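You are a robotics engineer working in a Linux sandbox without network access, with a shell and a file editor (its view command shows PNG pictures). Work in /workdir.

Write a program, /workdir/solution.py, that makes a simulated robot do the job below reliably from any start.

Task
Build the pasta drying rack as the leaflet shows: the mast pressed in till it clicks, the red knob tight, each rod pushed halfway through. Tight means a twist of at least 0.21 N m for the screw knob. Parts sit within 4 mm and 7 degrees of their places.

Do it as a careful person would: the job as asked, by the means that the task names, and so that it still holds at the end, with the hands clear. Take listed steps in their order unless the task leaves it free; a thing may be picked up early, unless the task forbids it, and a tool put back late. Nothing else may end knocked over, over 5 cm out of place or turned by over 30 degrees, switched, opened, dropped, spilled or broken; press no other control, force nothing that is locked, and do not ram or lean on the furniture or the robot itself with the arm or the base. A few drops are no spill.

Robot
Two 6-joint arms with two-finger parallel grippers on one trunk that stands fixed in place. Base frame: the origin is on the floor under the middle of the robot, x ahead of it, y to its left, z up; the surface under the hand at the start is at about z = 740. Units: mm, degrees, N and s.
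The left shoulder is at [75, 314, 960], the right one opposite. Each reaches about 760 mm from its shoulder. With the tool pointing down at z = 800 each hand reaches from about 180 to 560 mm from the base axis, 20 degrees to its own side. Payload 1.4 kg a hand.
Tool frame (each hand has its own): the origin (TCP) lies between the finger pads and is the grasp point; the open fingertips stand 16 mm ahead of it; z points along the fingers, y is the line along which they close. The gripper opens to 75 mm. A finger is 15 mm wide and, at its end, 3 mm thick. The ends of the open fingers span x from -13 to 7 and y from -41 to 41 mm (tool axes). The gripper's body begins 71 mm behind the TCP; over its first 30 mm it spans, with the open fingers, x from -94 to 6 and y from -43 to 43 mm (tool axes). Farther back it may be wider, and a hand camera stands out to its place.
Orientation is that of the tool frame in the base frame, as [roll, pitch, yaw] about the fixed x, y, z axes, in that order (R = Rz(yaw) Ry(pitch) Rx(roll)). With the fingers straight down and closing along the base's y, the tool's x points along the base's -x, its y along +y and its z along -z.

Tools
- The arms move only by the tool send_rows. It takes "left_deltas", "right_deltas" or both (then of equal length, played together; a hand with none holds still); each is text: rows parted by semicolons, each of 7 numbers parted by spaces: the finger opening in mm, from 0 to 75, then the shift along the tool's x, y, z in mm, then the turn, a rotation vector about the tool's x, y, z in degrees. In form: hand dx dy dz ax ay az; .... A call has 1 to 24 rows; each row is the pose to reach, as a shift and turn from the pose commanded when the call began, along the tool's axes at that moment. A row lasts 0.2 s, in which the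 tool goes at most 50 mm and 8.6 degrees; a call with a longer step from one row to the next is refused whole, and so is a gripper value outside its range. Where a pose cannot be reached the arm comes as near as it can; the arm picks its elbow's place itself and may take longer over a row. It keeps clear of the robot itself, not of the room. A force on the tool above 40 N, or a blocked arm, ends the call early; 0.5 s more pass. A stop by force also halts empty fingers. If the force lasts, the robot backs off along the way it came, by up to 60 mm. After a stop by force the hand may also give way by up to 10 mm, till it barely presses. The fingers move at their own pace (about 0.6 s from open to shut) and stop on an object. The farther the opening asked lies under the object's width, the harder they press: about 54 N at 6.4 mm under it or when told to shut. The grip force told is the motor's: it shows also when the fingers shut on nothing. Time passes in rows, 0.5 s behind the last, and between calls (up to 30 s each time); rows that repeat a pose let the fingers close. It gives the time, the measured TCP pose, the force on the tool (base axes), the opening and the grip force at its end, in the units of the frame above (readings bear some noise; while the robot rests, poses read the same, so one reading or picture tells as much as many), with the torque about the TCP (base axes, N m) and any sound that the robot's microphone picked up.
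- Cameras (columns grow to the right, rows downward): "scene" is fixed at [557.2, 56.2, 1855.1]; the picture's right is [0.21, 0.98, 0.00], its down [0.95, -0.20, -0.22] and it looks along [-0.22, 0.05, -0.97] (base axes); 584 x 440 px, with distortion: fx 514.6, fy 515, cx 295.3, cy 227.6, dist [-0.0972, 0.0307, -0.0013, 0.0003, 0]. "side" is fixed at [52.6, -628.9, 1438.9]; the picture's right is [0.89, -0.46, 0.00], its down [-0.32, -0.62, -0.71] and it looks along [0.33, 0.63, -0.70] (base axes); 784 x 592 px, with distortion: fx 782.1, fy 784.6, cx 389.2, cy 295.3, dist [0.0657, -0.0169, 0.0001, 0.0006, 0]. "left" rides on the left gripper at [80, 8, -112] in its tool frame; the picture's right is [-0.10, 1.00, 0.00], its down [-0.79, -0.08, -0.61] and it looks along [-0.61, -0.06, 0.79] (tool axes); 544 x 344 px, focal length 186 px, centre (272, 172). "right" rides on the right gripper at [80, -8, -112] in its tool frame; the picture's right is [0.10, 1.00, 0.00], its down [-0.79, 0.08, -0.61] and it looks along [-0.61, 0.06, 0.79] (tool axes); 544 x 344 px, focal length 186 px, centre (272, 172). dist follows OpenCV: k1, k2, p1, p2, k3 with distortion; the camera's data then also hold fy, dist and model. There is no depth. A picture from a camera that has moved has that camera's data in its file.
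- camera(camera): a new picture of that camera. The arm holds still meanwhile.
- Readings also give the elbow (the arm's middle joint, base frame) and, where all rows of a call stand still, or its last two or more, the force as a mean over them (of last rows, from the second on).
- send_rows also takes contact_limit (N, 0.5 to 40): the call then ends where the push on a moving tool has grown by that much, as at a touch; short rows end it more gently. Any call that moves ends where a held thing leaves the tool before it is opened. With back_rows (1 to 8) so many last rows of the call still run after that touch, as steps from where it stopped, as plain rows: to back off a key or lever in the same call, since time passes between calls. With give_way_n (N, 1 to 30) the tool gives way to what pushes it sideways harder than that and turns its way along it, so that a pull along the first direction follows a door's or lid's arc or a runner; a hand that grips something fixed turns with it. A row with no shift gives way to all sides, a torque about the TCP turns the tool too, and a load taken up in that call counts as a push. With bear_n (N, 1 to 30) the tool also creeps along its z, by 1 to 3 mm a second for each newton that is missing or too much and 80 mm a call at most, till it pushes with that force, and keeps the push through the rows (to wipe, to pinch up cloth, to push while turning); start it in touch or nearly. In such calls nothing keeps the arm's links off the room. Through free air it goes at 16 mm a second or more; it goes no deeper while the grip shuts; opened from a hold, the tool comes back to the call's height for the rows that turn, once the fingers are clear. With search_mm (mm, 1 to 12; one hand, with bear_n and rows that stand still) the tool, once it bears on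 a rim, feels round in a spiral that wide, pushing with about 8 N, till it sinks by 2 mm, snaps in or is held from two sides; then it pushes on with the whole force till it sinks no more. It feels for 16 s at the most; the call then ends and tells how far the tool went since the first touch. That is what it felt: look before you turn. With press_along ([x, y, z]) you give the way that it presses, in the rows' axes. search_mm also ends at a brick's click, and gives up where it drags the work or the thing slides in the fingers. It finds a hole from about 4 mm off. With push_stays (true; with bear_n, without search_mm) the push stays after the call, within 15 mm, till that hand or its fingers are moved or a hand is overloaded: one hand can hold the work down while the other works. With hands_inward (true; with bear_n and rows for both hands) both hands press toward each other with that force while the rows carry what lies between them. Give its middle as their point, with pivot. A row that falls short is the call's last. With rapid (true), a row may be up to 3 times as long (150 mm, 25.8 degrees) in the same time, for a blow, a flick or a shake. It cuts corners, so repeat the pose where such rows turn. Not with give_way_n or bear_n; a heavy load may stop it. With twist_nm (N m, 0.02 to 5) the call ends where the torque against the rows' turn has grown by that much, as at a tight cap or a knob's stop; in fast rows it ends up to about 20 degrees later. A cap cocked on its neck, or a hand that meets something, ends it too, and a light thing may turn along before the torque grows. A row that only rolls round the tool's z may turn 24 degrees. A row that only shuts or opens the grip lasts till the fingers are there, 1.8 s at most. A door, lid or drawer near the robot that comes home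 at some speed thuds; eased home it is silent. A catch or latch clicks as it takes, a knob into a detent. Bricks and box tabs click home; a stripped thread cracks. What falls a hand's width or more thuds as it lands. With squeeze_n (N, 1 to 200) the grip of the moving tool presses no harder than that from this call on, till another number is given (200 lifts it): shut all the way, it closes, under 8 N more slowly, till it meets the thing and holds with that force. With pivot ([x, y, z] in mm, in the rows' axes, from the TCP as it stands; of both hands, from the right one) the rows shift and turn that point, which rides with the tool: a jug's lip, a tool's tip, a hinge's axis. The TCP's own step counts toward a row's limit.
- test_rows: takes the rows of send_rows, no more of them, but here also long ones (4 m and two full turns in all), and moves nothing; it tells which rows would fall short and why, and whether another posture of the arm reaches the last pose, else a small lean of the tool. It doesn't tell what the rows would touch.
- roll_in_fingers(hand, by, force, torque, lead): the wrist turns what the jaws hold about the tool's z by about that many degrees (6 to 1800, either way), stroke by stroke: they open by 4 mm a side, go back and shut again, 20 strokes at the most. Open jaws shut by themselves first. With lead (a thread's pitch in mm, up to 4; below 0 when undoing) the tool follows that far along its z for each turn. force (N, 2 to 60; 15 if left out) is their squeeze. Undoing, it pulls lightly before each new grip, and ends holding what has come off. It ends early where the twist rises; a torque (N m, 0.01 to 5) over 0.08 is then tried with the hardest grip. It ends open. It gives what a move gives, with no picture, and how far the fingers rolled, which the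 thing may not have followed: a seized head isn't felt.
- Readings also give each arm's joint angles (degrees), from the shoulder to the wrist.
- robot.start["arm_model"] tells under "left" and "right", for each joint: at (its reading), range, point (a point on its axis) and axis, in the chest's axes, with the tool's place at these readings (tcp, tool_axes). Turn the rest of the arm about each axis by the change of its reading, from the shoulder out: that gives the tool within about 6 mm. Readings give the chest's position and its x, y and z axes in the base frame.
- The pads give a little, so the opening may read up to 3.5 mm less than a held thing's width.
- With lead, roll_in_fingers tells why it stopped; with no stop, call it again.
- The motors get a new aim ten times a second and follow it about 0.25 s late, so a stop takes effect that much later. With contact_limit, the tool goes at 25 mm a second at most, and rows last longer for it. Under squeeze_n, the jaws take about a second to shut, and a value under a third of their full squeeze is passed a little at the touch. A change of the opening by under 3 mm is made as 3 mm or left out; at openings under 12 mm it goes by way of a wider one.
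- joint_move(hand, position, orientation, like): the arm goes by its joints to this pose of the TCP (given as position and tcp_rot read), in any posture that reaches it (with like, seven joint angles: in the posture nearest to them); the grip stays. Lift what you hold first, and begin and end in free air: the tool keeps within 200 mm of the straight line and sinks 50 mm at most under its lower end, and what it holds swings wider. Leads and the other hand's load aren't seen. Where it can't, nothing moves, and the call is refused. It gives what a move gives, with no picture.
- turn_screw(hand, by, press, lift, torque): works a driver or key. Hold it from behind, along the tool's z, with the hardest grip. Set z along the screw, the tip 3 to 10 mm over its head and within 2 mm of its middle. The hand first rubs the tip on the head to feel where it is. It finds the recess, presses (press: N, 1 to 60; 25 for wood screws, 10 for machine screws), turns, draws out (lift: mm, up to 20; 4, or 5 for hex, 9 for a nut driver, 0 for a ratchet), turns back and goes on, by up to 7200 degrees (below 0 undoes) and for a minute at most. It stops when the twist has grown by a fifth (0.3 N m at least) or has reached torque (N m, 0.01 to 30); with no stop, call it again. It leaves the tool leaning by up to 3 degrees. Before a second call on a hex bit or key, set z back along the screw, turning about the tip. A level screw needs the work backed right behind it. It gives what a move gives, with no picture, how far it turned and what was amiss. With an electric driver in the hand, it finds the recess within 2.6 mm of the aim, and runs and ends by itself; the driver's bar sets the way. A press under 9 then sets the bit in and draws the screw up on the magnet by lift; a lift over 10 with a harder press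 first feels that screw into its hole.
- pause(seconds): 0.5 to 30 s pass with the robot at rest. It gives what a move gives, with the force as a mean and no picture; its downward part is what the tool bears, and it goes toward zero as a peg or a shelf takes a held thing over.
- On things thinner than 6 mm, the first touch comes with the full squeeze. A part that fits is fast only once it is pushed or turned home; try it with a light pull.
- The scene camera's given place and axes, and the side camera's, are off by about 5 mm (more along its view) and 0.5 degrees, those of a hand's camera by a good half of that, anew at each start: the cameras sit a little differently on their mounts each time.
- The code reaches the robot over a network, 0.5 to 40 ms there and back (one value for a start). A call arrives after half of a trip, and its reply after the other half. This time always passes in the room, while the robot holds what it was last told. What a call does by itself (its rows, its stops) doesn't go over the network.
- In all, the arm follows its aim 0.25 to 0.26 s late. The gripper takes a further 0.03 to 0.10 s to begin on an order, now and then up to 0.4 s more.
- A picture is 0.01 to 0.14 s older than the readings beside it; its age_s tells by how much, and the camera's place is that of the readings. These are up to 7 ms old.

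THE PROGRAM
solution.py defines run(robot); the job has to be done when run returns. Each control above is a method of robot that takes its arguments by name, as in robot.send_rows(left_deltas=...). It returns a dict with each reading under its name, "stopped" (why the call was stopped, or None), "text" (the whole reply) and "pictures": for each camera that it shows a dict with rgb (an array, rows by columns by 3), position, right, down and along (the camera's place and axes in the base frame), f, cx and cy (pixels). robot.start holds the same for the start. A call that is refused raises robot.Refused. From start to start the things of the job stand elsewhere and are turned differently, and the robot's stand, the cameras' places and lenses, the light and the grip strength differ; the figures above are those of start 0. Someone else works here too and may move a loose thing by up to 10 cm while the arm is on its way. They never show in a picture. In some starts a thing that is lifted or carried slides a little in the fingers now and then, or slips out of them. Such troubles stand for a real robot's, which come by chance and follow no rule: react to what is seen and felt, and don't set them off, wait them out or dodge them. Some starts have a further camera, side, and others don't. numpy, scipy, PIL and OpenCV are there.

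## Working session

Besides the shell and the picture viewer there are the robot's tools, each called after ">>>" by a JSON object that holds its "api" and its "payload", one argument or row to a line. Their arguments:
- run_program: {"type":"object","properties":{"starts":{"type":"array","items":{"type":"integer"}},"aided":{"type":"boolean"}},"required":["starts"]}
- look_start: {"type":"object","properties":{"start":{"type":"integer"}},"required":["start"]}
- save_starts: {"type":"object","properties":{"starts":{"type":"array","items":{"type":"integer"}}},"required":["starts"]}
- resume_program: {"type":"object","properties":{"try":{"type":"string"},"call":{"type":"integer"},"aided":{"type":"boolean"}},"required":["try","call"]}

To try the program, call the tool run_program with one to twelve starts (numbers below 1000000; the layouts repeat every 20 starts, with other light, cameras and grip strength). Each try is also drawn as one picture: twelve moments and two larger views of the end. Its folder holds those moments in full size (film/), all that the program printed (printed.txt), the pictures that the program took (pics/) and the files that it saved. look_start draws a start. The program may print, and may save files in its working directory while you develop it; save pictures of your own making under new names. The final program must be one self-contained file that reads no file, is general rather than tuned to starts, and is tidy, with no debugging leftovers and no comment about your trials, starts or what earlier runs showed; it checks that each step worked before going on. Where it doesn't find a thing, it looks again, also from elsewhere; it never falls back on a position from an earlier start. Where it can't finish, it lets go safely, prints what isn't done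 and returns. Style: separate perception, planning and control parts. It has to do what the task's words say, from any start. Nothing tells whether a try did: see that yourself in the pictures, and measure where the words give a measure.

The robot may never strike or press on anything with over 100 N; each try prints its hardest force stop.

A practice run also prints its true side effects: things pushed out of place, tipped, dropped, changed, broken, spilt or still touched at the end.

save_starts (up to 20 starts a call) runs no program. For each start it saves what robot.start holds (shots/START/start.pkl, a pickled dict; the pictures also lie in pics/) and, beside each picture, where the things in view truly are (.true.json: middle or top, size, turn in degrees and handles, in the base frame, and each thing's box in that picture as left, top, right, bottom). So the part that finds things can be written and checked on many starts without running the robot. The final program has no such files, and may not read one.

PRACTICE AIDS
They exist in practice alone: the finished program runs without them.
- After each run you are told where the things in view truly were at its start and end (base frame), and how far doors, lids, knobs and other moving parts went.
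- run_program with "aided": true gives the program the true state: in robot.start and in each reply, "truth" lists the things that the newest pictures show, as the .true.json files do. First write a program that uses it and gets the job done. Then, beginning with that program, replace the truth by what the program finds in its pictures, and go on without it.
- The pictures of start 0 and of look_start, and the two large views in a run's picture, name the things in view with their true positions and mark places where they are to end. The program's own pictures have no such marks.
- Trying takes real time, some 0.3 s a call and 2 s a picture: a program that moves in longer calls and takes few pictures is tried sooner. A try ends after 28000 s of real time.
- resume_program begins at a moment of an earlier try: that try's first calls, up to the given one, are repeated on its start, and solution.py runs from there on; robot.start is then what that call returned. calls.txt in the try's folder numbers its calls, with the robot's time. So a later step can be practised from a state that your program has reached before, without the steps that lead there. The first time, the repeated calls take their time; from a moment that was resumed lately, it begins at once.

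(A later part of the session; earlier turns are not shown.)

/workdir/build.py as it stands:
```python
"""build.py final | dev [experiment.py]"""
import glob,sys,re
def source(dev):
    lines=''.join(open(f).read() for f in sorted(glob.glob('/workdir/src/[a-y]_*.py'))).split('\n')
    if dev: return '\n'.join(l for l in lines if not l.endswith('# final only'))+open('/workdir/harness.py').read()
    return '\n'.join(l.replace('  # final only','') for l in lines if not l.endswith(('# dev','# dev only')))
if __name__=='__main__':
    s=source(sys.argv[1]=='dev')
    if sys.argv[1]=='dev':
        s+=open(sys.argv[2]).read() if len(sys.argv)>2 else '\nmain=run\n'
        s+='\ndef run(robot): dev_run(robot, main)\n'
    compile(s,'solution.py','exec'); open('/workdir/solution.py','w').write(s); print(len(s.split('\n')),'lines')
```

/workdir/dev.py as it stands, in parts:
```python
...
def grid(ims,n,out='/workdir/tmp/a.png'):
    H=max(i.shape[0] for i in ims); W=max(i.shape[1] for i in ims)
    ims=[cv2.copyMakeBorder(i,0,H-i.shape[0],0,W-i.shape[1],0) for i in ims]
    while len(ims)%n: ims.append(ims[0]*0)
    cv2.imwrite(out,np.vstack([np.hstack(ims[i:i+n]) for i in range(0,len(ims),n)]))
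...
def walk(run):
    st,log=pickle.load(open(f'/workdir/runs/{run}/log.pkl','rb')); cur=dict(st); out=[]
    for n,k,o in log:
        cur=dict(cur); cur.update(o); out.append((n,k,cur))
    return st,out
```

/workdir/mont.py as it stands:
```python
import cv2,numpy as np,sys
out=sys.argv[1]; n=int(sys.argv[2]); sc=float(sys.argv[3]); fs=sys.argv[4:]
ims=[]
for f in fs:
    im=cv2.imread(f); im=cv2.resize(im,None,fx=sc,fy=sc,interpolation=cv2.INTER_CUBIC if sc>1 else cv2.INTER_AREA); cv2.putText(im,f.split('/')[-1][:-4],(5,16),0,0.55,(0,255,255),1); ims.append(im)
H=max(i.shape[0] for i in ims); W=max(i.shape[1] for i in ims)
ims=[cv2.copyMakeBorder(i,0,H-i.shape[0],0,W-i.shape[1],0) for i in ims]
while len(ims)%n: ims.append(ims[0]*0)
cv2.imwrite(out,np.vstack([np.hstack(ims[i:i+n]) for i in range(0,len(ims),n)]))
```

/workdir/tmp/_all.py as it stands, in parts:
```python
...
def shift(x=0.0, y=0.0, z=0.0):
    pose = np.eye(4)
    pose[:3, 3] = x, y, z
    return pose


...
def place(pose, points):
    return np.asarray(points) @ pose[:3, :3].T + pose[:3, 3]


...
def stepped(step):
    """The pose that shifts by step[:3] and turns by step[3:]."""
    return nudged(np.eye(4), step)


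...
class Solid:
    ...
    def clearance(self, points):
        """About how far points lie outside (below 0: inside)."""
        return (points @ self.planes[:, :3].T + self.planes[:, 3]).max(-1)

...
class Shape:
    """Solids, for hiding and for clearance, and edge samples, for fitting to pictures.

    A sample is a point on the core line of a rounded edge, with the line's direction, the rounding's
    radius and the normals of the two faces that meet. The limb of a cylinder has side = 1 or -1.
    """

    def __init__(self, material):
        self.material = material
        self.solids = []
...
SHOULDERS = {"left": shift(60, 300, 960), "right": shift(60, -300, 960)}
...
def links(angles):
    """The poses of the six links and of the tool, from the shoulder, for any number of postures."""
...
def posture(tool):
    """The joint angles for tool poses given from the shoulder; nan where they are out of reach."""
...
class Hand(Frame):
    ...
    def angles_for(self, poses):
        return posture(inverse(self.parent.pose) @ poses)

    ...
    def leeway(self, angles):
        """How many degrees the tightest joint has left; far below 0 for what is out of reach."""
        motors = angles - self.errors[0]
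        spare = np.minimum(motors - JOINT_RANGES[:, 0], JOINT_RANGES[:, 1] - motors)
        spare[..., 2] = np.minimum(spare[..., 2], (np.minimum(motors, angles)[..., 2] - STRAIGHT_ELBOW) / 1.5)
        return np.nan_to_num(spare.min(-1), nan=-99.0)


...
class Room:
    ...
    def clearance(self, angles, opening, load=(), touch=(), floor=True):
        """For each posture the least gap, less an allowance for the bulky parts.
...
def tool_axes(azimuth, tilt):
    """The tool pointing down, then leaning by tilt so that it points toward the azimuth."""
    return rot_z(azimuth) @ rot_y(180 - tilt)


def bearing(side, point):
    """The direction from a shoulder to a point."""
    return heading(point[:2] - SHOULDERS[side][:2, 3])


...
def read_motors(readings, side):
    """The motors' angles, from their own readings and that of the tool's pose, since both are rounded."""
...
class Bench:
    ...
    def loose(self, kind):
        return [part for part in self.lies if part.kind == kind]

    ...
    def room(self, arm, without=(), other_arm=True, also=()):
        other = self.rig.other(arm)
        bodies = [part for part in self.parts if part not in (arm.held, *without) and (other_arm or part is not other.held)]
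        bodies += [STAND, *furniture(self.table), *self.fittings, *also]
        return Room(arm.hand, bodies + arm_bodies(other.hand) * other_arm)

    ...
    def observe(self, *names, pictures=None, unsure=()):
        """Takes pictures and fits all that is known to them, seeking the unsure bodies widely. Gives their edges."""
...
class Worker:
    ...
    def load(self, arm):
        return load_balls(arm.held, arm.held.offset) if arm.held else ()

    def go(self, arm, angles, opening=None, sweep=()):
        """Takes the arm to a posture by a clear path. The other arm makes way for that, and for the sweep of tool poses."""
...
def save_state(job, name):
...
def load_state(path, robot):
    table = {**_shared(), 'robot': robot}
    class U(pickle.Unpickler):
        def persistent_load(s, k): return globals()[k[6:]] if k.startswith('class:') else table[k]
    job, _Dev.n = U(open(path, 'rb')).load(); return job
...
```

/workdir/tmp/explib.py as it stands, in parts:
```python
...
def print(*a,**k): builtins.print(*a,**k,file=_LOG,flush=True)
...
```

View /workdir/tmp/a.png

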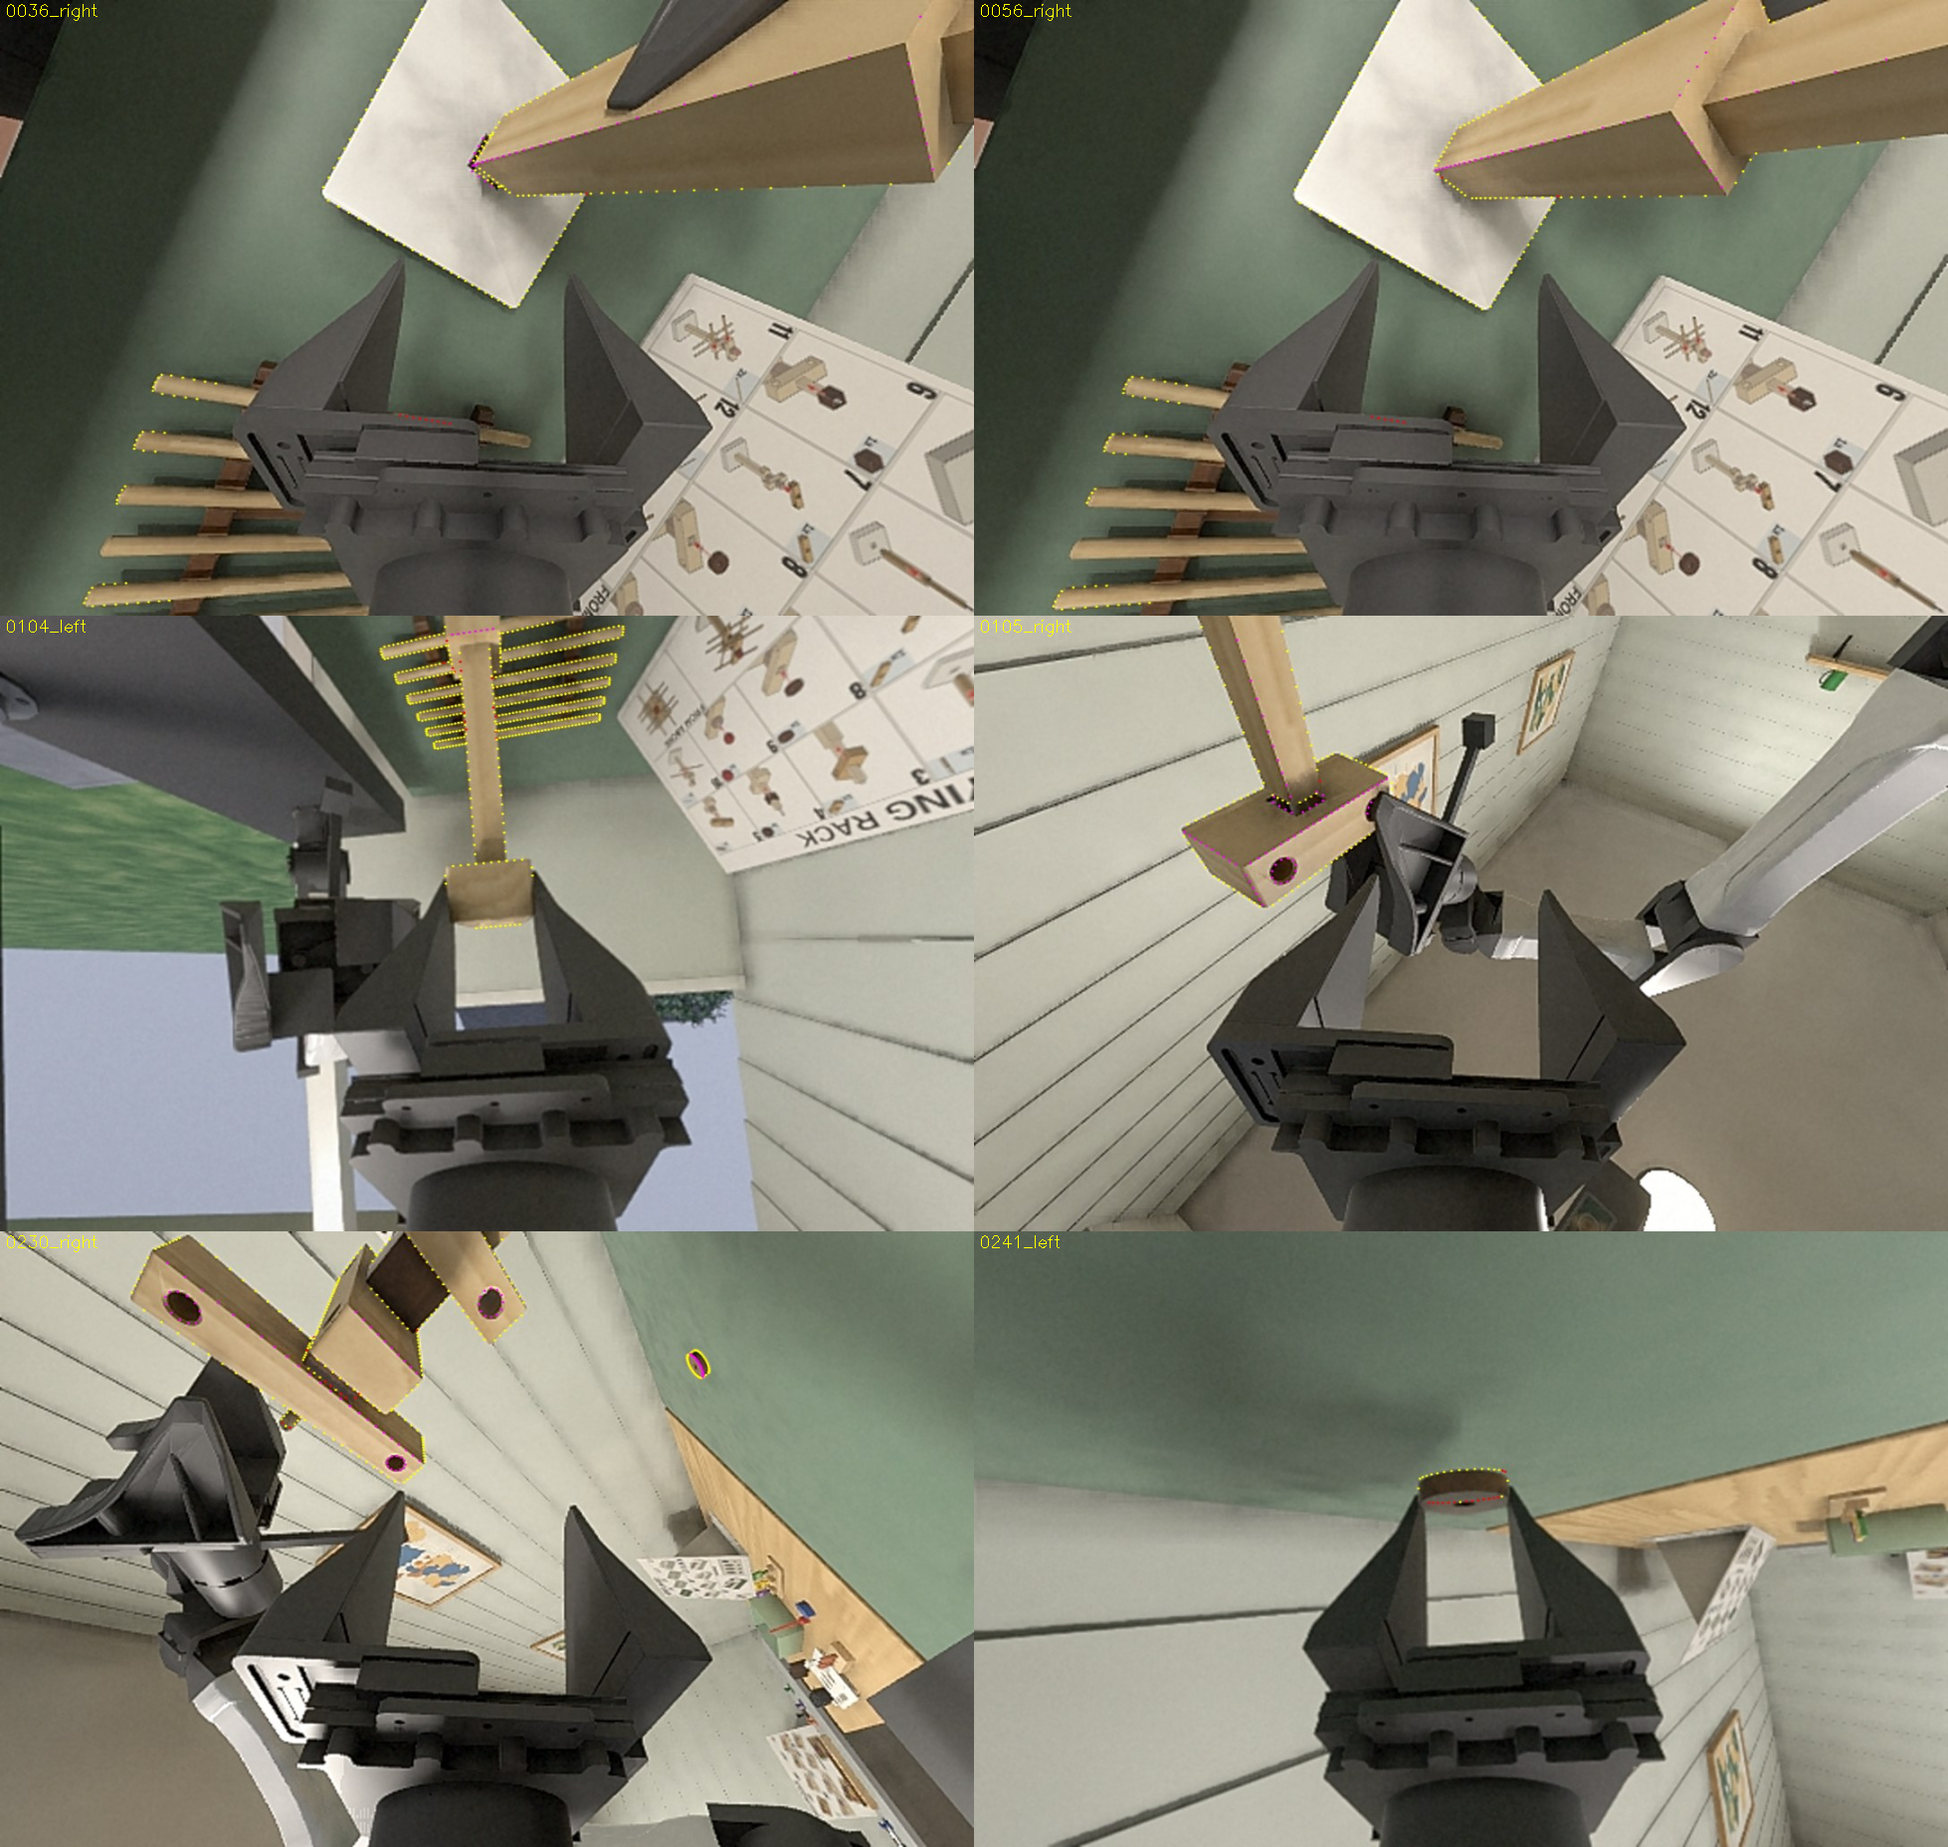

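```bash
cd /workdir && cat > tmp/e8.py <<'E'
def main(robot):
    j=load_state('/workdir/runs/011_start0/state_survey.pkl',robot); f=j.fitter; b=j.bench
    mast,foot,knob,collar=[b.loose(k)[0] for k in('mast','foot','knob','collar')]
    for name,t in (('tenon',place(mast.pose,(0,0,12))),('stud',place(mast.pose,(0,0,297))),('hole',foot.middle+(0,0,15)),('knob',knob.middle),('collar',collar.middle)):
        a=f.arms[name=='knob']
        for k,(off,tilt) in enumerate(((0,-25),(-50,0),(50,20),(0,40))):
            best=None
            for z in (18,25,35,50,70):
                tool=shift(*t)@tool_axes(bearing(a.side,t)+off,tilt)@shift(-22,0,-z); q=a.hand.angles_for(tool)
                if a.hand.leeway(q)>3 and b.room(a,other_arm=False).clearance(q,75)>7: best=q; break
            if best is None: continue
            try: f.go(a,best)
            except Setback: continue
            b.observe(a.side); save_state(j,'%s%d'%(name,k))
E
python3 build.py dev tmp/e8.py; head -20 runs/011_start0/calls.txt | cut -c1-100
```

```text
2561 lines
1 3.3 s send_rows
2 7.0 s send_rows
3 7.1 s camera
4 13.7 s send_rows
5 13.7 s camera
6 17.4 s send_rows
7 17.4 s camera
8 20.9 s send_rows
9 20.9 s camera
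10 24.3 s send_rows
11 27.6 s send_rows
12 27.6 s camera
13 30.9 s send_rows
14 31.0 s camera
15 34.5 s send_rows
16 34.5 s camera
17 37.8 s send_rows
18 41.7 s send_rows
19 41.7 s camera
20 43.4 s send_rows
```

>>> {"api": "resume_program", "payload": {
  "try": "011_start0",
  "call": 17
}}

```text
start 0: the program ran to its end; ended at 84 s after 24 calls; force stops 0; side effects: none; picture: runs/012_start0/film.png
truly, at the start (base frame, mm): marble foot middle [339.0, 57.0, 755.0], turned -92.0 degrees; short cross block middle [257.0, 535.0, 752.0], turned -126.0 degrees; drying rod middle [365.0, -129.0, 757.0], turned -85.0 degrees; drying rod middle [368.0, -164.0, 757.0], turned -85.0 degrees; square spacer middle [593.0, 291.0, 753.0], turned -112.0 degrees; medium cross block middle [478.0, 370.0, 752.0], turned -177.0 degrees; drying rod middle [372.0, -200.0, 757.0], turned -85.0 degrees; drying rod middle [375.0, -236.0, 757.0], turned -85.0 degrees; square spacer middle [336.0, 441.0, 753.0], turned 122.0 degrees; long cross block middle [297.0, 297.0, 752.0], turned -51.0 degrees; drying rod middle [378.0, -272.0, 757.0], turned -85.0 degrees; drying rod middle [382.0, -308.0, 757.0], turned -85.0 degrees; round collar middle [601.0, 411.0, 744.0], turned 123.0 degrees; rack mast middle [364.0, 180.0, 754.0], turned -83.0 degrees; screw knob middle [505.0, -12.0, 753.0], turned 36.0 degrees; rod rest middle [373.0, -218.0, 749.0], turned -85.0 degrees
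truly, at the end (base frame, mm): marble foot middle [339.0, 57.0, 755.0], turned -92.0 degrees; short cross block middle [257.0, 535.0, 752.0], turned -126.0 degrees; drying rod middle [365.0, -129.0, 757.0], turned -85.0 degrees; drying rod middle [368.0, -164.0, 757.0], turned -85.0 degrees; square spacer middle [593.0, 291.0, 753.0], turned -112.0 degrees; medium cross block middle [478.0, 370.0, 752.0], turned -177.0 degrees; drying rod middle [372.0, -200.0, 757.0], turned -85.0 degrees; drying rod middle [375.0, -236.0, 757.0], turned -85.0 degrees; long cross block middle [297.0, 297.0, 752.0], turned -51.0 degrees; drying rod middle [378.0, -272.0, 757.0], turned -85.0 degrees; drying rod middle [382.0, -308.0, 757.0], turned -85.0 degrees; round collar middle [601.0, 411.0, 744.0], turned 123.0 degrees; rack mast middle [364.0, 180.0, 754.0], turned -83.0 degrees; screw knob middle [505.0, -12.0, 753.0], turned 36.0 degrees; leaflet middle [660.0, -120.0, 873.0], turned -95.0 degrees; rod rest middle [373.0, -218.0, 749.0], turned -85.0 degrees
```

```bash
cd /workdir && cat runs/012_start0/log.txt | cut -c1-150; python3 mont.py tmp/a.png 3 0.6 runs/012_start0/fit/*.jpg
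```

```text
  19   42.4   pic 0019_left sup 0.94/153 
  19   42.4 STATE tenon0 call 19
  20   45.7 !! left hand out of reach, approached as far as the arm can: row 12 (row 12: the arm would meet the robot's body; short by 3.0 mm and 4.0 
  21   45.7   pic 0021_left sup 0.69/319 space:0.00/13 rod:0.67/48 rod:0.59/34 rod:0.71/49 mast:0.64/59 foot:0.55/11 rod:0.73/48
  21   45.7 STATE tenon2 call 21
  23   49.8   pic 0023_left sup 0.95/249 
  23   49.8 STATE stud1 call 23
  25   54.5   pic 0025_left sup 1.00/144 
  25   54.5 STATE stud2 call 25
  27   58.0   pic 0027_left sup 1.00/221 
  27   58.0 STATE stud3 call 27
  29   62.0   pic 0029_left sup 1.00/116 
  29   62.0 STATE hole1 call 29
  31   66.5   pic 0031_left sup 0.97/570 
  31   66.5 STATE hole2 call 31
  33   69.9   pic 0033_left sup 0.97/470 
  33   69.9 STATE hole3 call 33
  35   75.0   pic 0035_right sup 0.83/215 foot:0.48/62
  35   75.0 STATE knob2 call 35
  37   78.1   pic 0037_right sup 0.96/278 foot:0.77/30
  37   78.1 STATE knob3 call 37
  39   83.3   pic 0039_left sup 0.00/44 colla:0.00/44
  39   83.3 poor 1 strays []
  39   83.3 STATE collar2 call 39
  40   84.2 !! left hand out of reach, approached as far as the arm can: row 1 (row 1: the arm can't take that pose from this posture; short by 33.0 m
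  41   84.2   pic 0041_left sup 0.80/91 space:0.78/18 mediu:0.52/29
  41   84.2 STATE collar3 call 41
  41   84.2 END cpu 3 real 46
```

View /workdir/tmp/a.png

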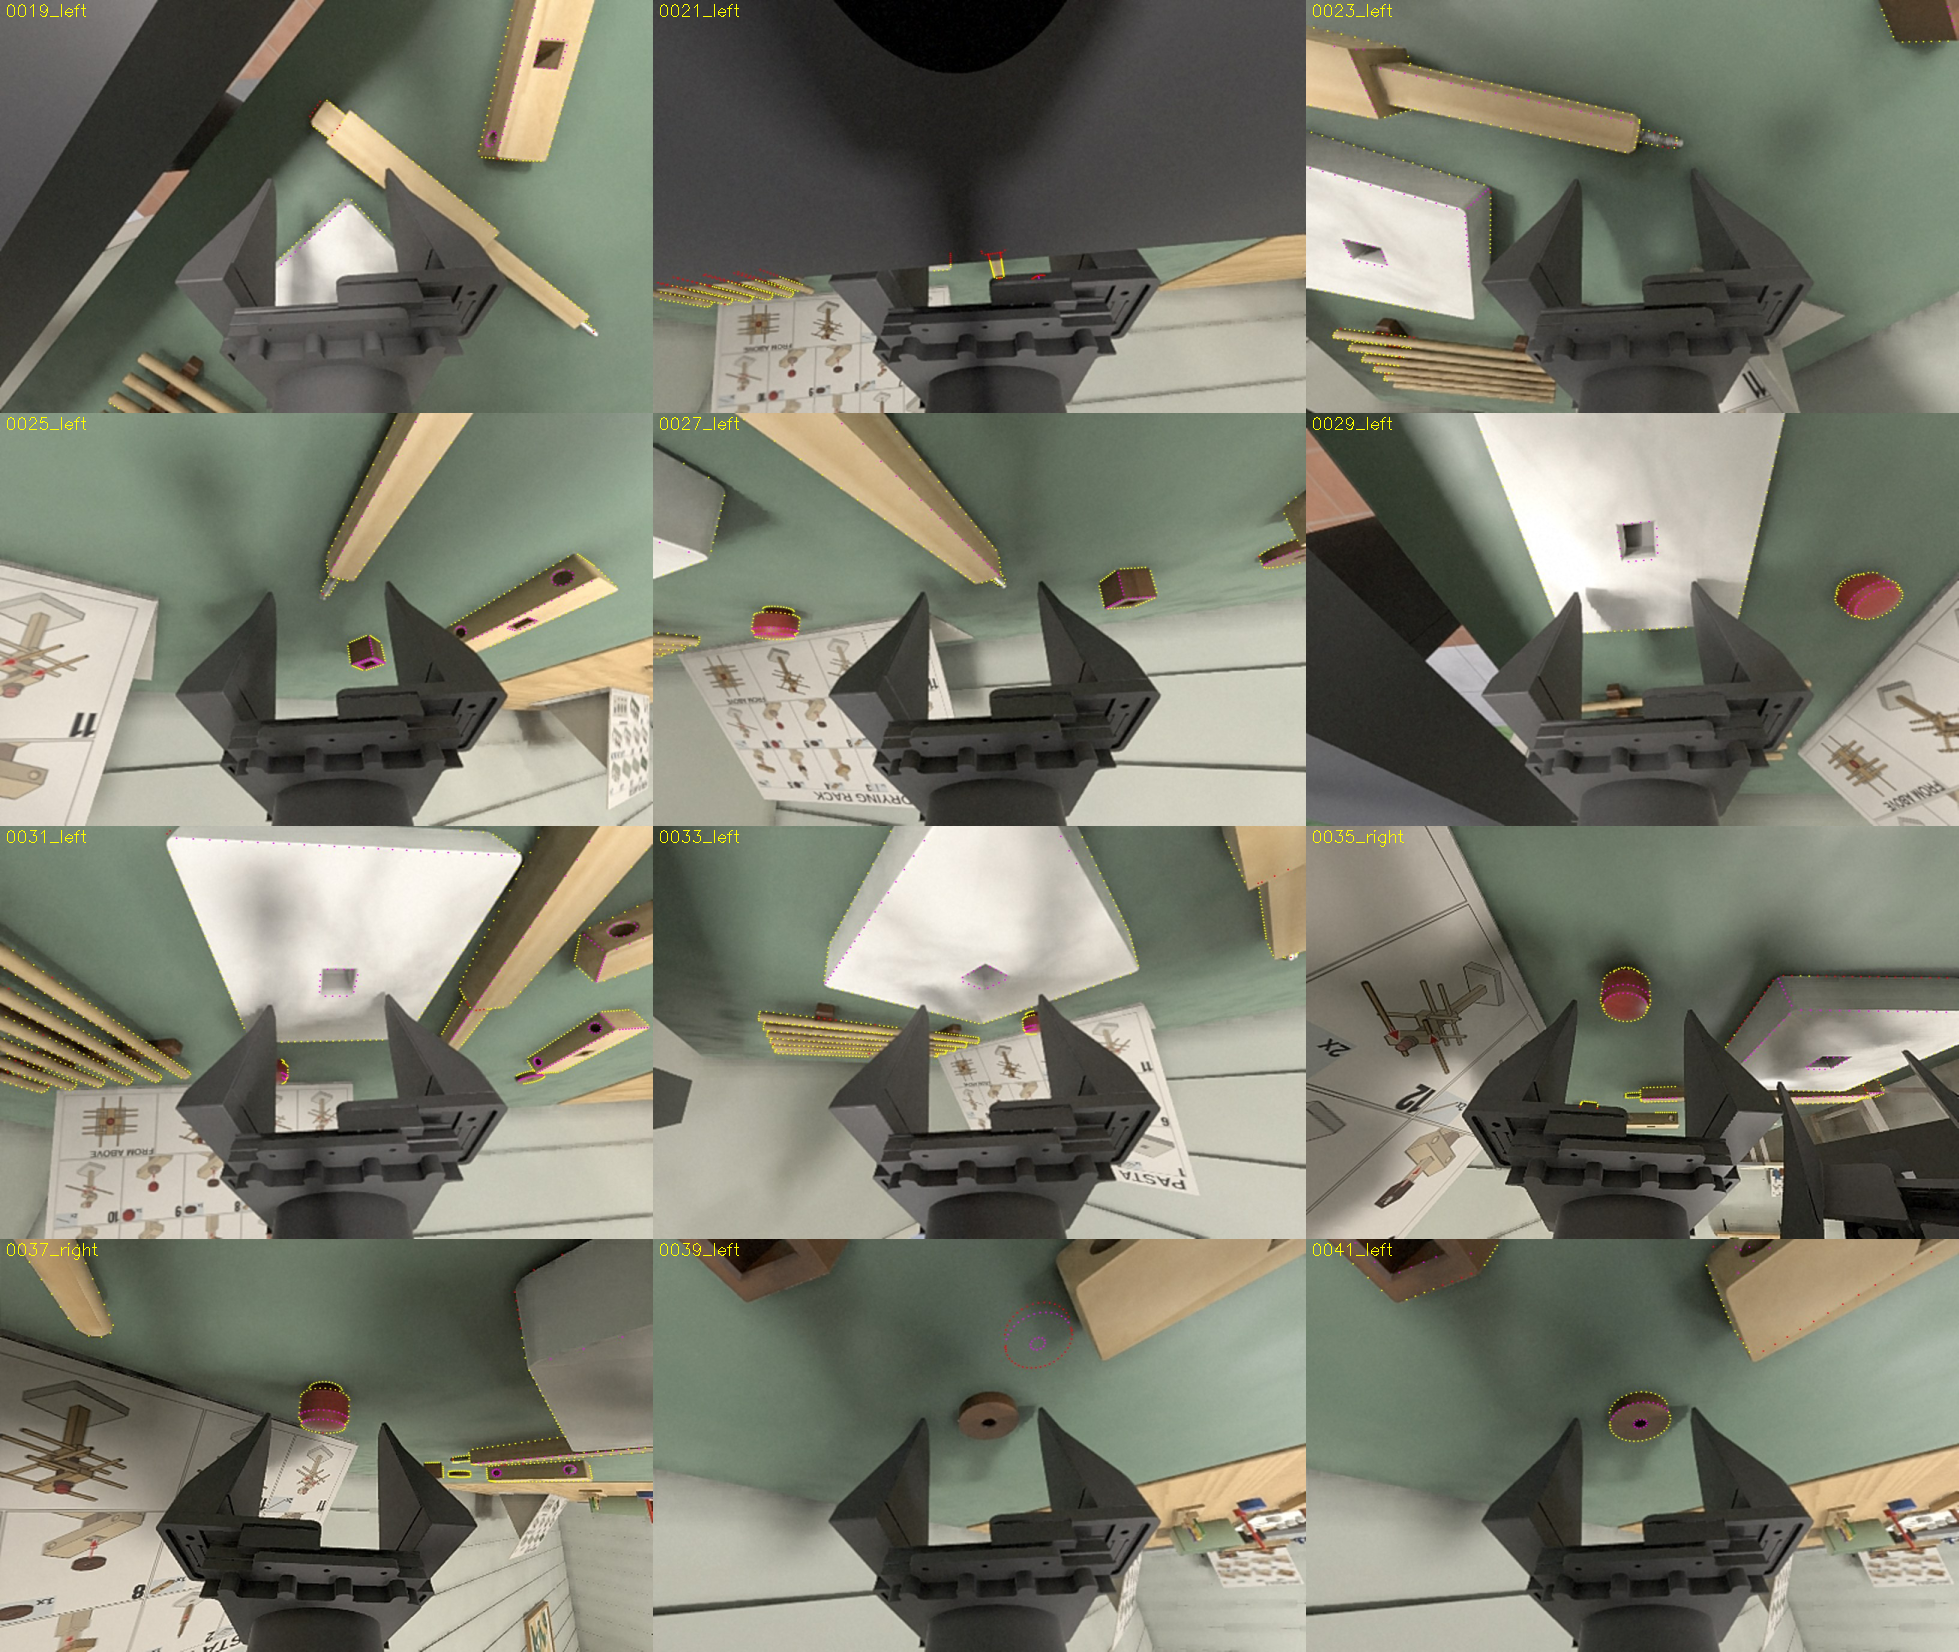

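```bash
cd /workdir && cat > tmp/d1.py <<'E'
from dev import *
st,L=walk('012_start0')
for i,(n,k,o) in enumerate(L):
    if i+18 in(20,38,40): print(i+18,read_motors(o,'left'),o['text'][:420].replace('\n',' | '), k.get('left_deltas','')[:120]);
ims=[]
def crop(call,side,x,y,r):
    rgb=L[call-18][2]['pictures'][side]['rgb']; im=cv2.resize(np.ascontiguousarray(rgb[y-r:y+r,x-r:x+r,::-1]),(600,600),interpolation=cv2.INTER_CUBIC); ims.append((255*(im/255.)**.7).astype(np.uint8))
crop(19,'left',275,102,24); crop(23,'left',285,112,32); crop(29,'left',277,106,24); crop(37,'right',270,140,30); crop(25,'left',278,135,26); crop(39,'left',280,147,30)
grid(ims,3)
E
./py tmp/d1.py
```

```text
20 [-46.52 0.92 150.22 16.80 -18.17 -48.02] t: 45.7 | left_position: [224.3, 156.9, 795.3] | left_tcp_rot: [177.0, 21.5, -177.1] | left_contact_force: [2.7, -0.7, -1.1] | left_torque: [0.02, 0.1, -0.03] | left_grip_width: 75.0 | left_grip_force: 0.0 | left_joint angles: [46.5, 0.9, 0.0, 150.2, 16.8, 108.2, 48.0] | left_elbow: [76.9, 282.1, 1224.1] | left hand out of reach, approached as far as the arm can: row 12 (row 12: the arm would meet the robot's body; short by 3.0 mm and 75.0 0.6656 2.4039 -3.2707 -1.3538 -3.5764 -1.8614;75.0 4.1111 2.3491 -1.9621 -2.5280 -6.7251 -5.9817;75.0 8.4386 2.3686
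38 [8.02 79.90 16.91 61.42 -20.88 -47.84] t: 83.3 | left_position: [642.4, 411.1, 802.1] | left_tcp_rot: [-176.5, 29.6, -119.1] | left_contact_force: [-0.6, -2.4, 5.1] | left_torque: [-0.09, -0.13, -0.1] | left_grip_width: 75.0 | left_grip_force: 0.0 | left_joint angles: [-8.0, 79.9, 0.0, 16.9, 61.4, 110.9, 47.8] | left_elbow: [337.0, 338.8, 1005.9] | right_position: [505.7, -12.0, 766.2] | right_tcp_rot: [176.7, 36.4, -151.8] | right_contact_force: [4.6, 0.9, -1.6] | right_torque: 75.0 -22.2559 -1.5093 -6.3132 0.6856 1.2573 0.6913;75.0 -41.0355 -0.4117 -25.3490 0.7284 1.2442 0.7077;75.0 -62.9729 2.9
40 [8.08 81.18 19.50 62.73 -20.90 -47.99] t: 84.2 | left_position: [623.6, 409.1, 774.7] | left_tcp_rot: [178.9, 26.4, -121.1] | left_contact_force: [-5.1, -2.2, 2.3] | left_torque: [-0.05, -0.09, -0.03] | left_grip_width: 75.0 | left_grip_force: 0.1 | left_joint angles: [-8.1, 81.2, 0.0, 19.5, 62.7, 110.9, 48.0] | left_elbow: [338.0, 339.1, 1001.1] | left hand out of reach, approached as far as the arm can: row 1 (row 1: the arm can't take that pose from this posture; short  75.0 -12.4631 -24.0446 -15.9154 3.5403 -2.4768 1.0673;75.0 -22.6197 -45.4211 -34.0000 7.0664 -4.9783 2.1207;75.0 -23.177
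```

View /workdir/tmp/a.png

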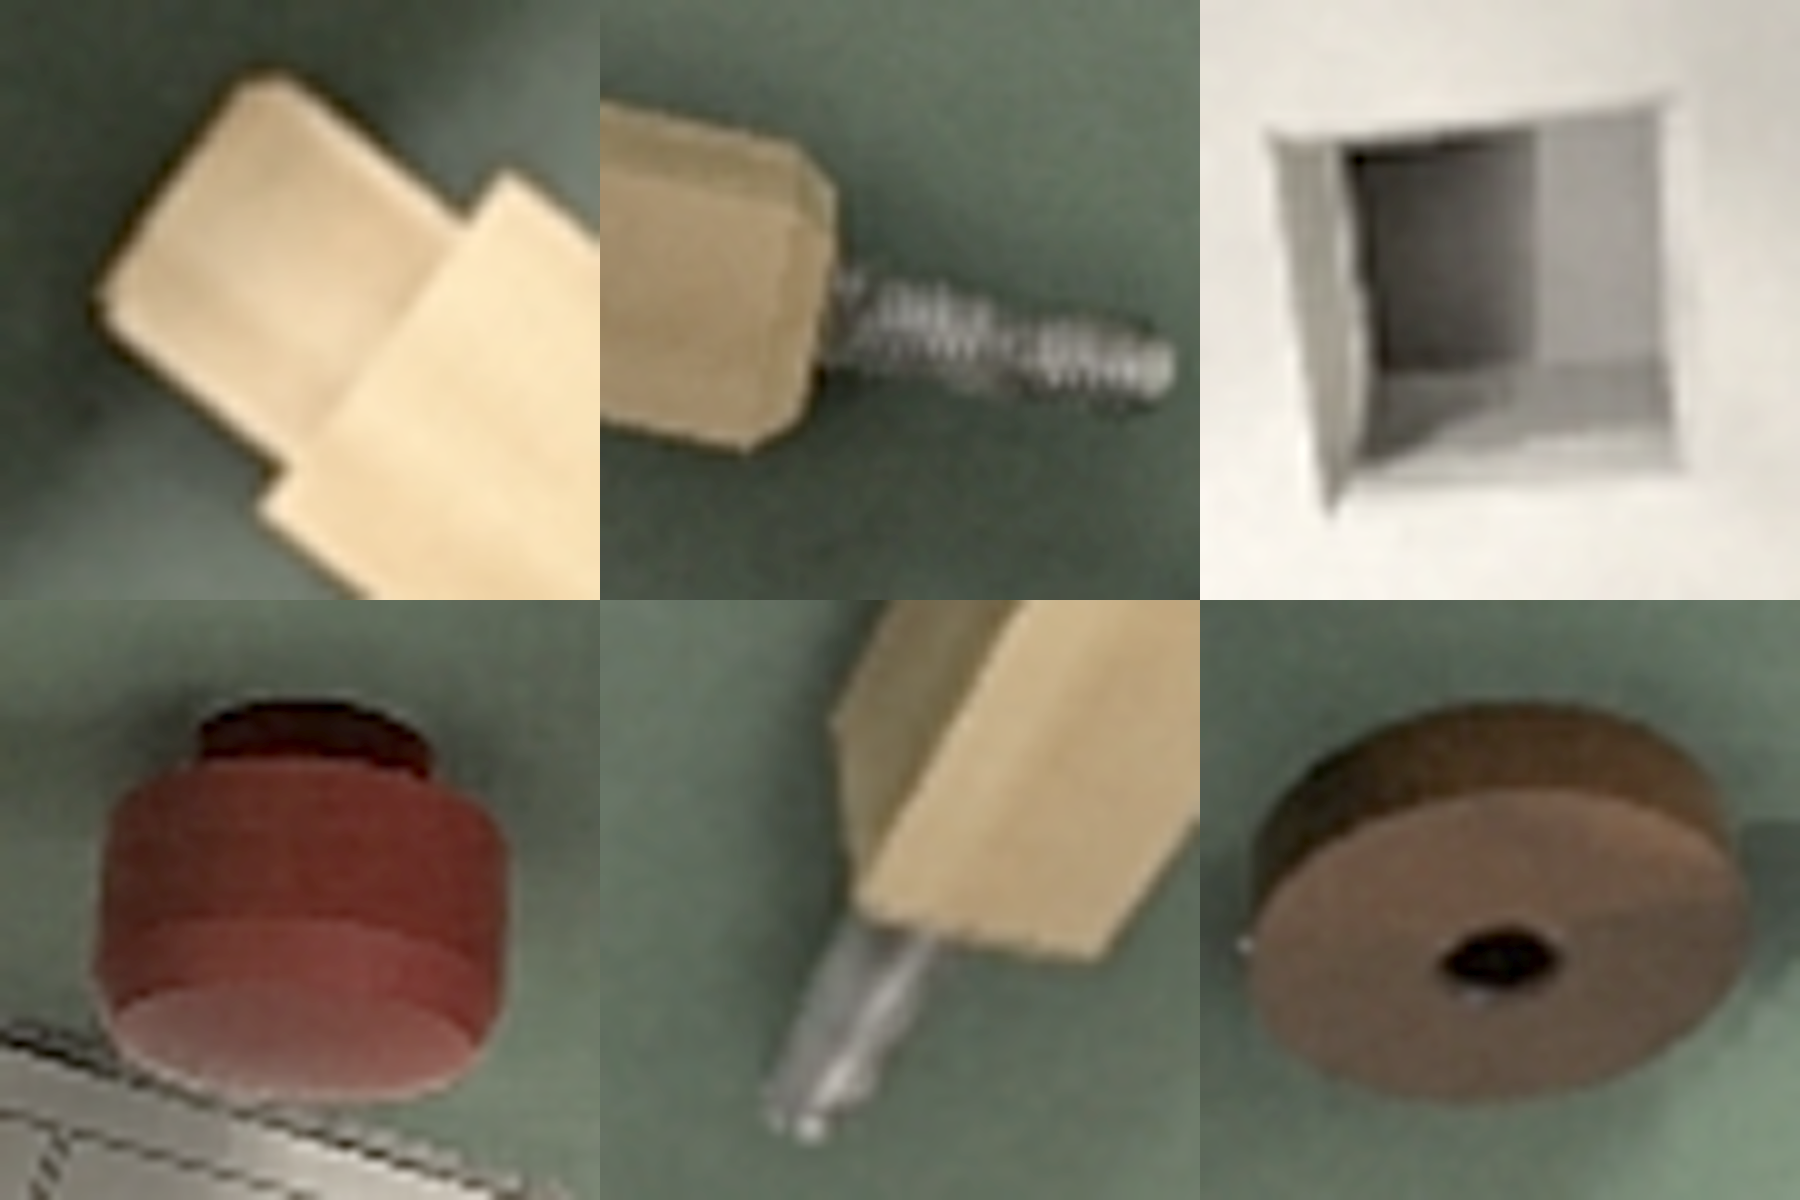

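```bash
cd /workdir && cat > tmp/d1.py <<'E'
from dev import *
st,log=pickle.load(open('runs/012_start0/log.pkl','rb'))
for i,(n,k,o) in enumerate(log):
    if i+18 in(20,): print(o['text'][-330:])
    if i+18 in(37,38,39,40,41):
        print('--',i+18,n,{a:(len(b.split(';')),b[-150:]) if 'delta' in a else b for a,b in k.items()},list(o)); print(o['text'][-700:].replace('\n',' | '))
        for c,p in o['pictures'].items(): print(c,p['position'],p.get('age_s'))
for t in pickle.load(open('runs/012_start0/traces.pkl','rb')):
    if t[0]>=38: print(t[0],t[1],'start',t[2],'wanted',t[3],'got',t[4],'aim',t[5])
E
./py tmp/d1.py
```

```text
ue: [0.01, -0.08, -0.05]
right_grip_width: 75.0
right_grip_force: 0.0
right_joint angles: [-31.0, -50.1, 0.0, 125.4, 56.5, 89.8, 2.9]
right_elbow: [-96.1, -205.9, 1129.2]
left joints allow a turn about the tool's z of: [40.0, -20.0]
chest position: [0.0, 0.0, 960.2]
chest axes: [[1.0, 0.0, 0.0], [0.0, 1.0, 0.0], [0.0, 0.0, 1.0]]
-- 37 camera {'camera': 'right'} ['stopped', 'text', 'taken', 'pictures']
taken
right [398.00 -86.40 807.30] 0.049
-- 38 send_rows {'left_deltas': (22, '59.8139 4.8771 -56.2899 14.6149 -84.7314;75.0 62.4390 462.3514 6.0234 -56.9815 15.2824 -85.6582;75.0 62.4390 462.3514 6.0234 -56.9815 15.2824 -85.6582')} ['stopped', 'text', 't', 'left_position', 'left_tcp_rot', 'left_contact_force', 'left_torque', 'left_grip_width', 'left_grip_force', 'left_joint angles', 'left_elbow', 'right_position', 'right_tcp_rot', 'right_contact_force', 'right_torque', 'right_grip_width', 'right_grip_force', 'right_joint angles', 'right_elbow', "left joints allow a turn about the tool's z of", 'chest position', 'chest axes', 'pictures']
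: [-176.5, 29.6, -119.1] | left_contact_force: [-0.6, -2.4, 5.1] | left_torque: [-0.09, -0.13, -0.1] | left_grip_width: 75.0 | left_grip_force: 0.0 | left_joint angles: [-8.0, 79.9, 0.0, 16.9, 61.4, 110.9, 47.8] | left_elbow: [337.0, 338.8, 1005.9] | right_position: [505.7, -12.0, 766.2] | right_tcp_rot: [176.7, 36.4, -151.8] | right_contact_force: [4.6, 0.9, -1.6] | right_torque: [-0.01, 0.08, 0.07] | right_grip_width: 75.0 | right_grip_force: 0.0 | right_joint angles: [32.3, 48.8, 0.0, 90.9, 3.8, 89.1, 3.3] | right_elbow: [245.0, -183.1, 1134.0] | left joints allow a turn about the tool's z of: [0.0, -10.0] | chest position: [-0.1, -0.1, 960.2] | chest axes: [[1.0, 0.0, 0.0001], [0.0, 1.0, 0.0001], [-0.0001, -0.0001, 1.0]]
-- 39 camera {'camera': 'left'} ['stopped', 'text', 'taken', 'pictures']
taken
left [569.20 309.50 859.00] 0.032
-- 40 send_rows {'left_deltas': (13, ' -6.0514 -19.1559 26.7282 -18.3151 41.6139;75.0 8.9849 -3.1841 -19.8077 27.1390 -18.9493 42.7006;75.0 8.9849 -3.1841 -19.8077 27.1390 -18.9493 42.7006')} ['stopped', 'text', 't', 'left_position', 'left_tcp_rot', 'left_contact_force', 'left_torque', 'left_grip_width', 'left_grip_force', 'left_joint angles', 'left_elbow', 'left hand out of reach, approached as far as the arm can', 'right_position', 'right_tcp_rot', 'right_contact_force', 'right_torque', 'right_grip_width', 'right_grip_force', 'right_joint angles', 'right_elbow', "left joints allow a turn about the tool's z of", 'chest position', 'chest axes', 'pictures']
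 0.1 | left_joint angles: [-8.1, 81.2, 0.0, 19.5, 62.7, 110.9, 48.0] | left_elbow: [338.0, 339.1, 1001.1] | left hand out of reach, approached as far as the arm can: row 1 (row 1: the arm can't take that pose from this posture; short by 33.0 mm and 4.0 degrees) | right_position: [505.7, -12.0, 766.3] | right_tcp_rot: [176.7, 36.4, -151.8] | right_contact_force: [3.8, 2.2, -2.3] | right_torque: [0.02, 0.04, 0.11] | right_grip_width: 75.0 | right_grip_force: 0.0 | right_joint angles: [32.3, 48.8, 0.0, 90.9, 3.8, 89.1, 3.3] | right_elbow: [245.0, -183.1, 1134.0] | left joints allow a turn about the tool's z of: [0.0, 0.0] | chest position: [0.0, 0.0, 960.2] | chest axes: [[1.0, 0.0, 0.0], [0.0, 1.0, 0.0], [0.0, 0.0, 1.0]]
-- 41 camera {'camera': 'left'} ['stopped', 'text', 'taken', 'pictures']
taken
left [556.00 307.90 839.20] 0.035
38 left start [-44.00 17.72 137.41 -15.70 -3.08 -0.51] wanted [10.53 71.85 38.57 53.58 -18.94 -47.51] got [8.02 79.90 16.91 61.42 -20.88 -47.84] aim [11.56 72.22 38.08 54.02 -19.93 -48.54]
40 left start [8.02 79.90 16.91 61.42 -20.88 -47.84] wanted [10.64 48.75 91.70 -2.75 -3.29 0.74] got [8.08 81.18 19.50 62.73 -20.90 -47.99] aim [11.77 47.36 92.74 -3.85 -2.63 1.20]
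```

```bash
cd /workdir && cat > tmp/d1.py <<'E'
from dev import *
st,log=pickle.load(open('runs/012_start0/log.pkl','rb'))
T=pickle.load(open('runs/012_start0/traces.pkl','rb'))
aim=[t for t in T if t[0]<38 and t[1]=='left'][-1][5]
for r in log[38-18][1]['left_deltas'].split(';'):
    v=np.array(r.split(),float)[1:]; P=links(aim)[6]@stepped(v); print(posture(P),(SHOULDERS['left']@P)[:3,3])
E
./py tmp/d1.py; tail -8 runs/012_start0/calls.txt; ls runs/012_start0/film
```

```text
[-42.95 14.70 135.96 -12.31 -3.12 -0.66] [348.36 43.27 822.54]
[-42.88 10.17 133.53 -5.37 -3.03 -0.59] [349.07 42.95 849.30]
[-42.54 4.79 130.30 3.11 -3.25 -1.64] [349.02 45.89 883.60]
[-38.96 6.41 125.90 5.27 -5.06 -4.76] [378.41 56.73 895.08]
[-35.37 6.95 121.50 7.43 -6.12 -7.89] [406.73 68.21 914.07]
[-31.79 7.49 117.10 9.59 -7.18 -11.02] [433.93 82.90 933.78]
[-28.20 8.03 112.70 11.75 -8.25 -14.15] [459.66 100.69 954.16]
[-24.61 8.57 108.30 13.91 -9.31 -17.28] [483.56 121.41 975.13]
[-21.01 9.11 103.89 16.08 -10.38 -20.42] [505.32 144.87 996.65]
[-17.41 9.65 99.48 18.26 -11.44 -23.56] [524.63 170.84 1018.64]
[-14.05 13.70 93.78 21.39 -12.43 -26.47] [546.03 195.54 1018.42]
[-10.92 20.86 86.97 25.37 -13.35 -29.17] [568.79 219.69 995.95]
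[-7.84 27.90 80.27 29.30 -14.25 -31.83] [587.88 245.93 971.09]
[-4.85 34.74 73.77 33.10 -15.12 -34.40] [602.72 273.40 944.61]
[-1.94 41.39 67.43 36.81 -15.98 -36.91] [613.24 301.64 916.83]
[0.90 47.88 61.26 40.43 -16.81 -39.36] [619.40 330.14 888.16]
[3.68 54.23 55.21 43.98 -17.62 -41.75] [621.25 358.55 858.77]
[6.42 60.49 49.25 47.47 -18.42 -44.11] [618.84 386.51 828.91]
[9.12 66.66 43.37 50.92 -19.22 -46.44] [612.27 413.61 798.81]
[10.95 70.83 39.40 53.25 -19.75 -48.02] [605.45 431.38 778.30]
[11.56 72.22 38.08 54.02 -19.93 -48.54] [602.76 437.18 771.45]
[11.56 72.22 38.08 54.02 -19.93 -48.54] [602.76 437.18 771.45]
34 75.0 s send_rows
35 75.1 s camera
36 78.1 s send_rows
37 78.1 s camera
38 83.3 s send_rows
39 83.3 s camera
40 84.2 s send_rows
41 84.3 s camera
00_0s.png
01_7s.png
02_14s.png
03_21s.png
04_28s.png
05_34s.png
06_50s.png
07_58s.png
08_66s.png
09_75s.png
10_83s.png
11_84s.png
```

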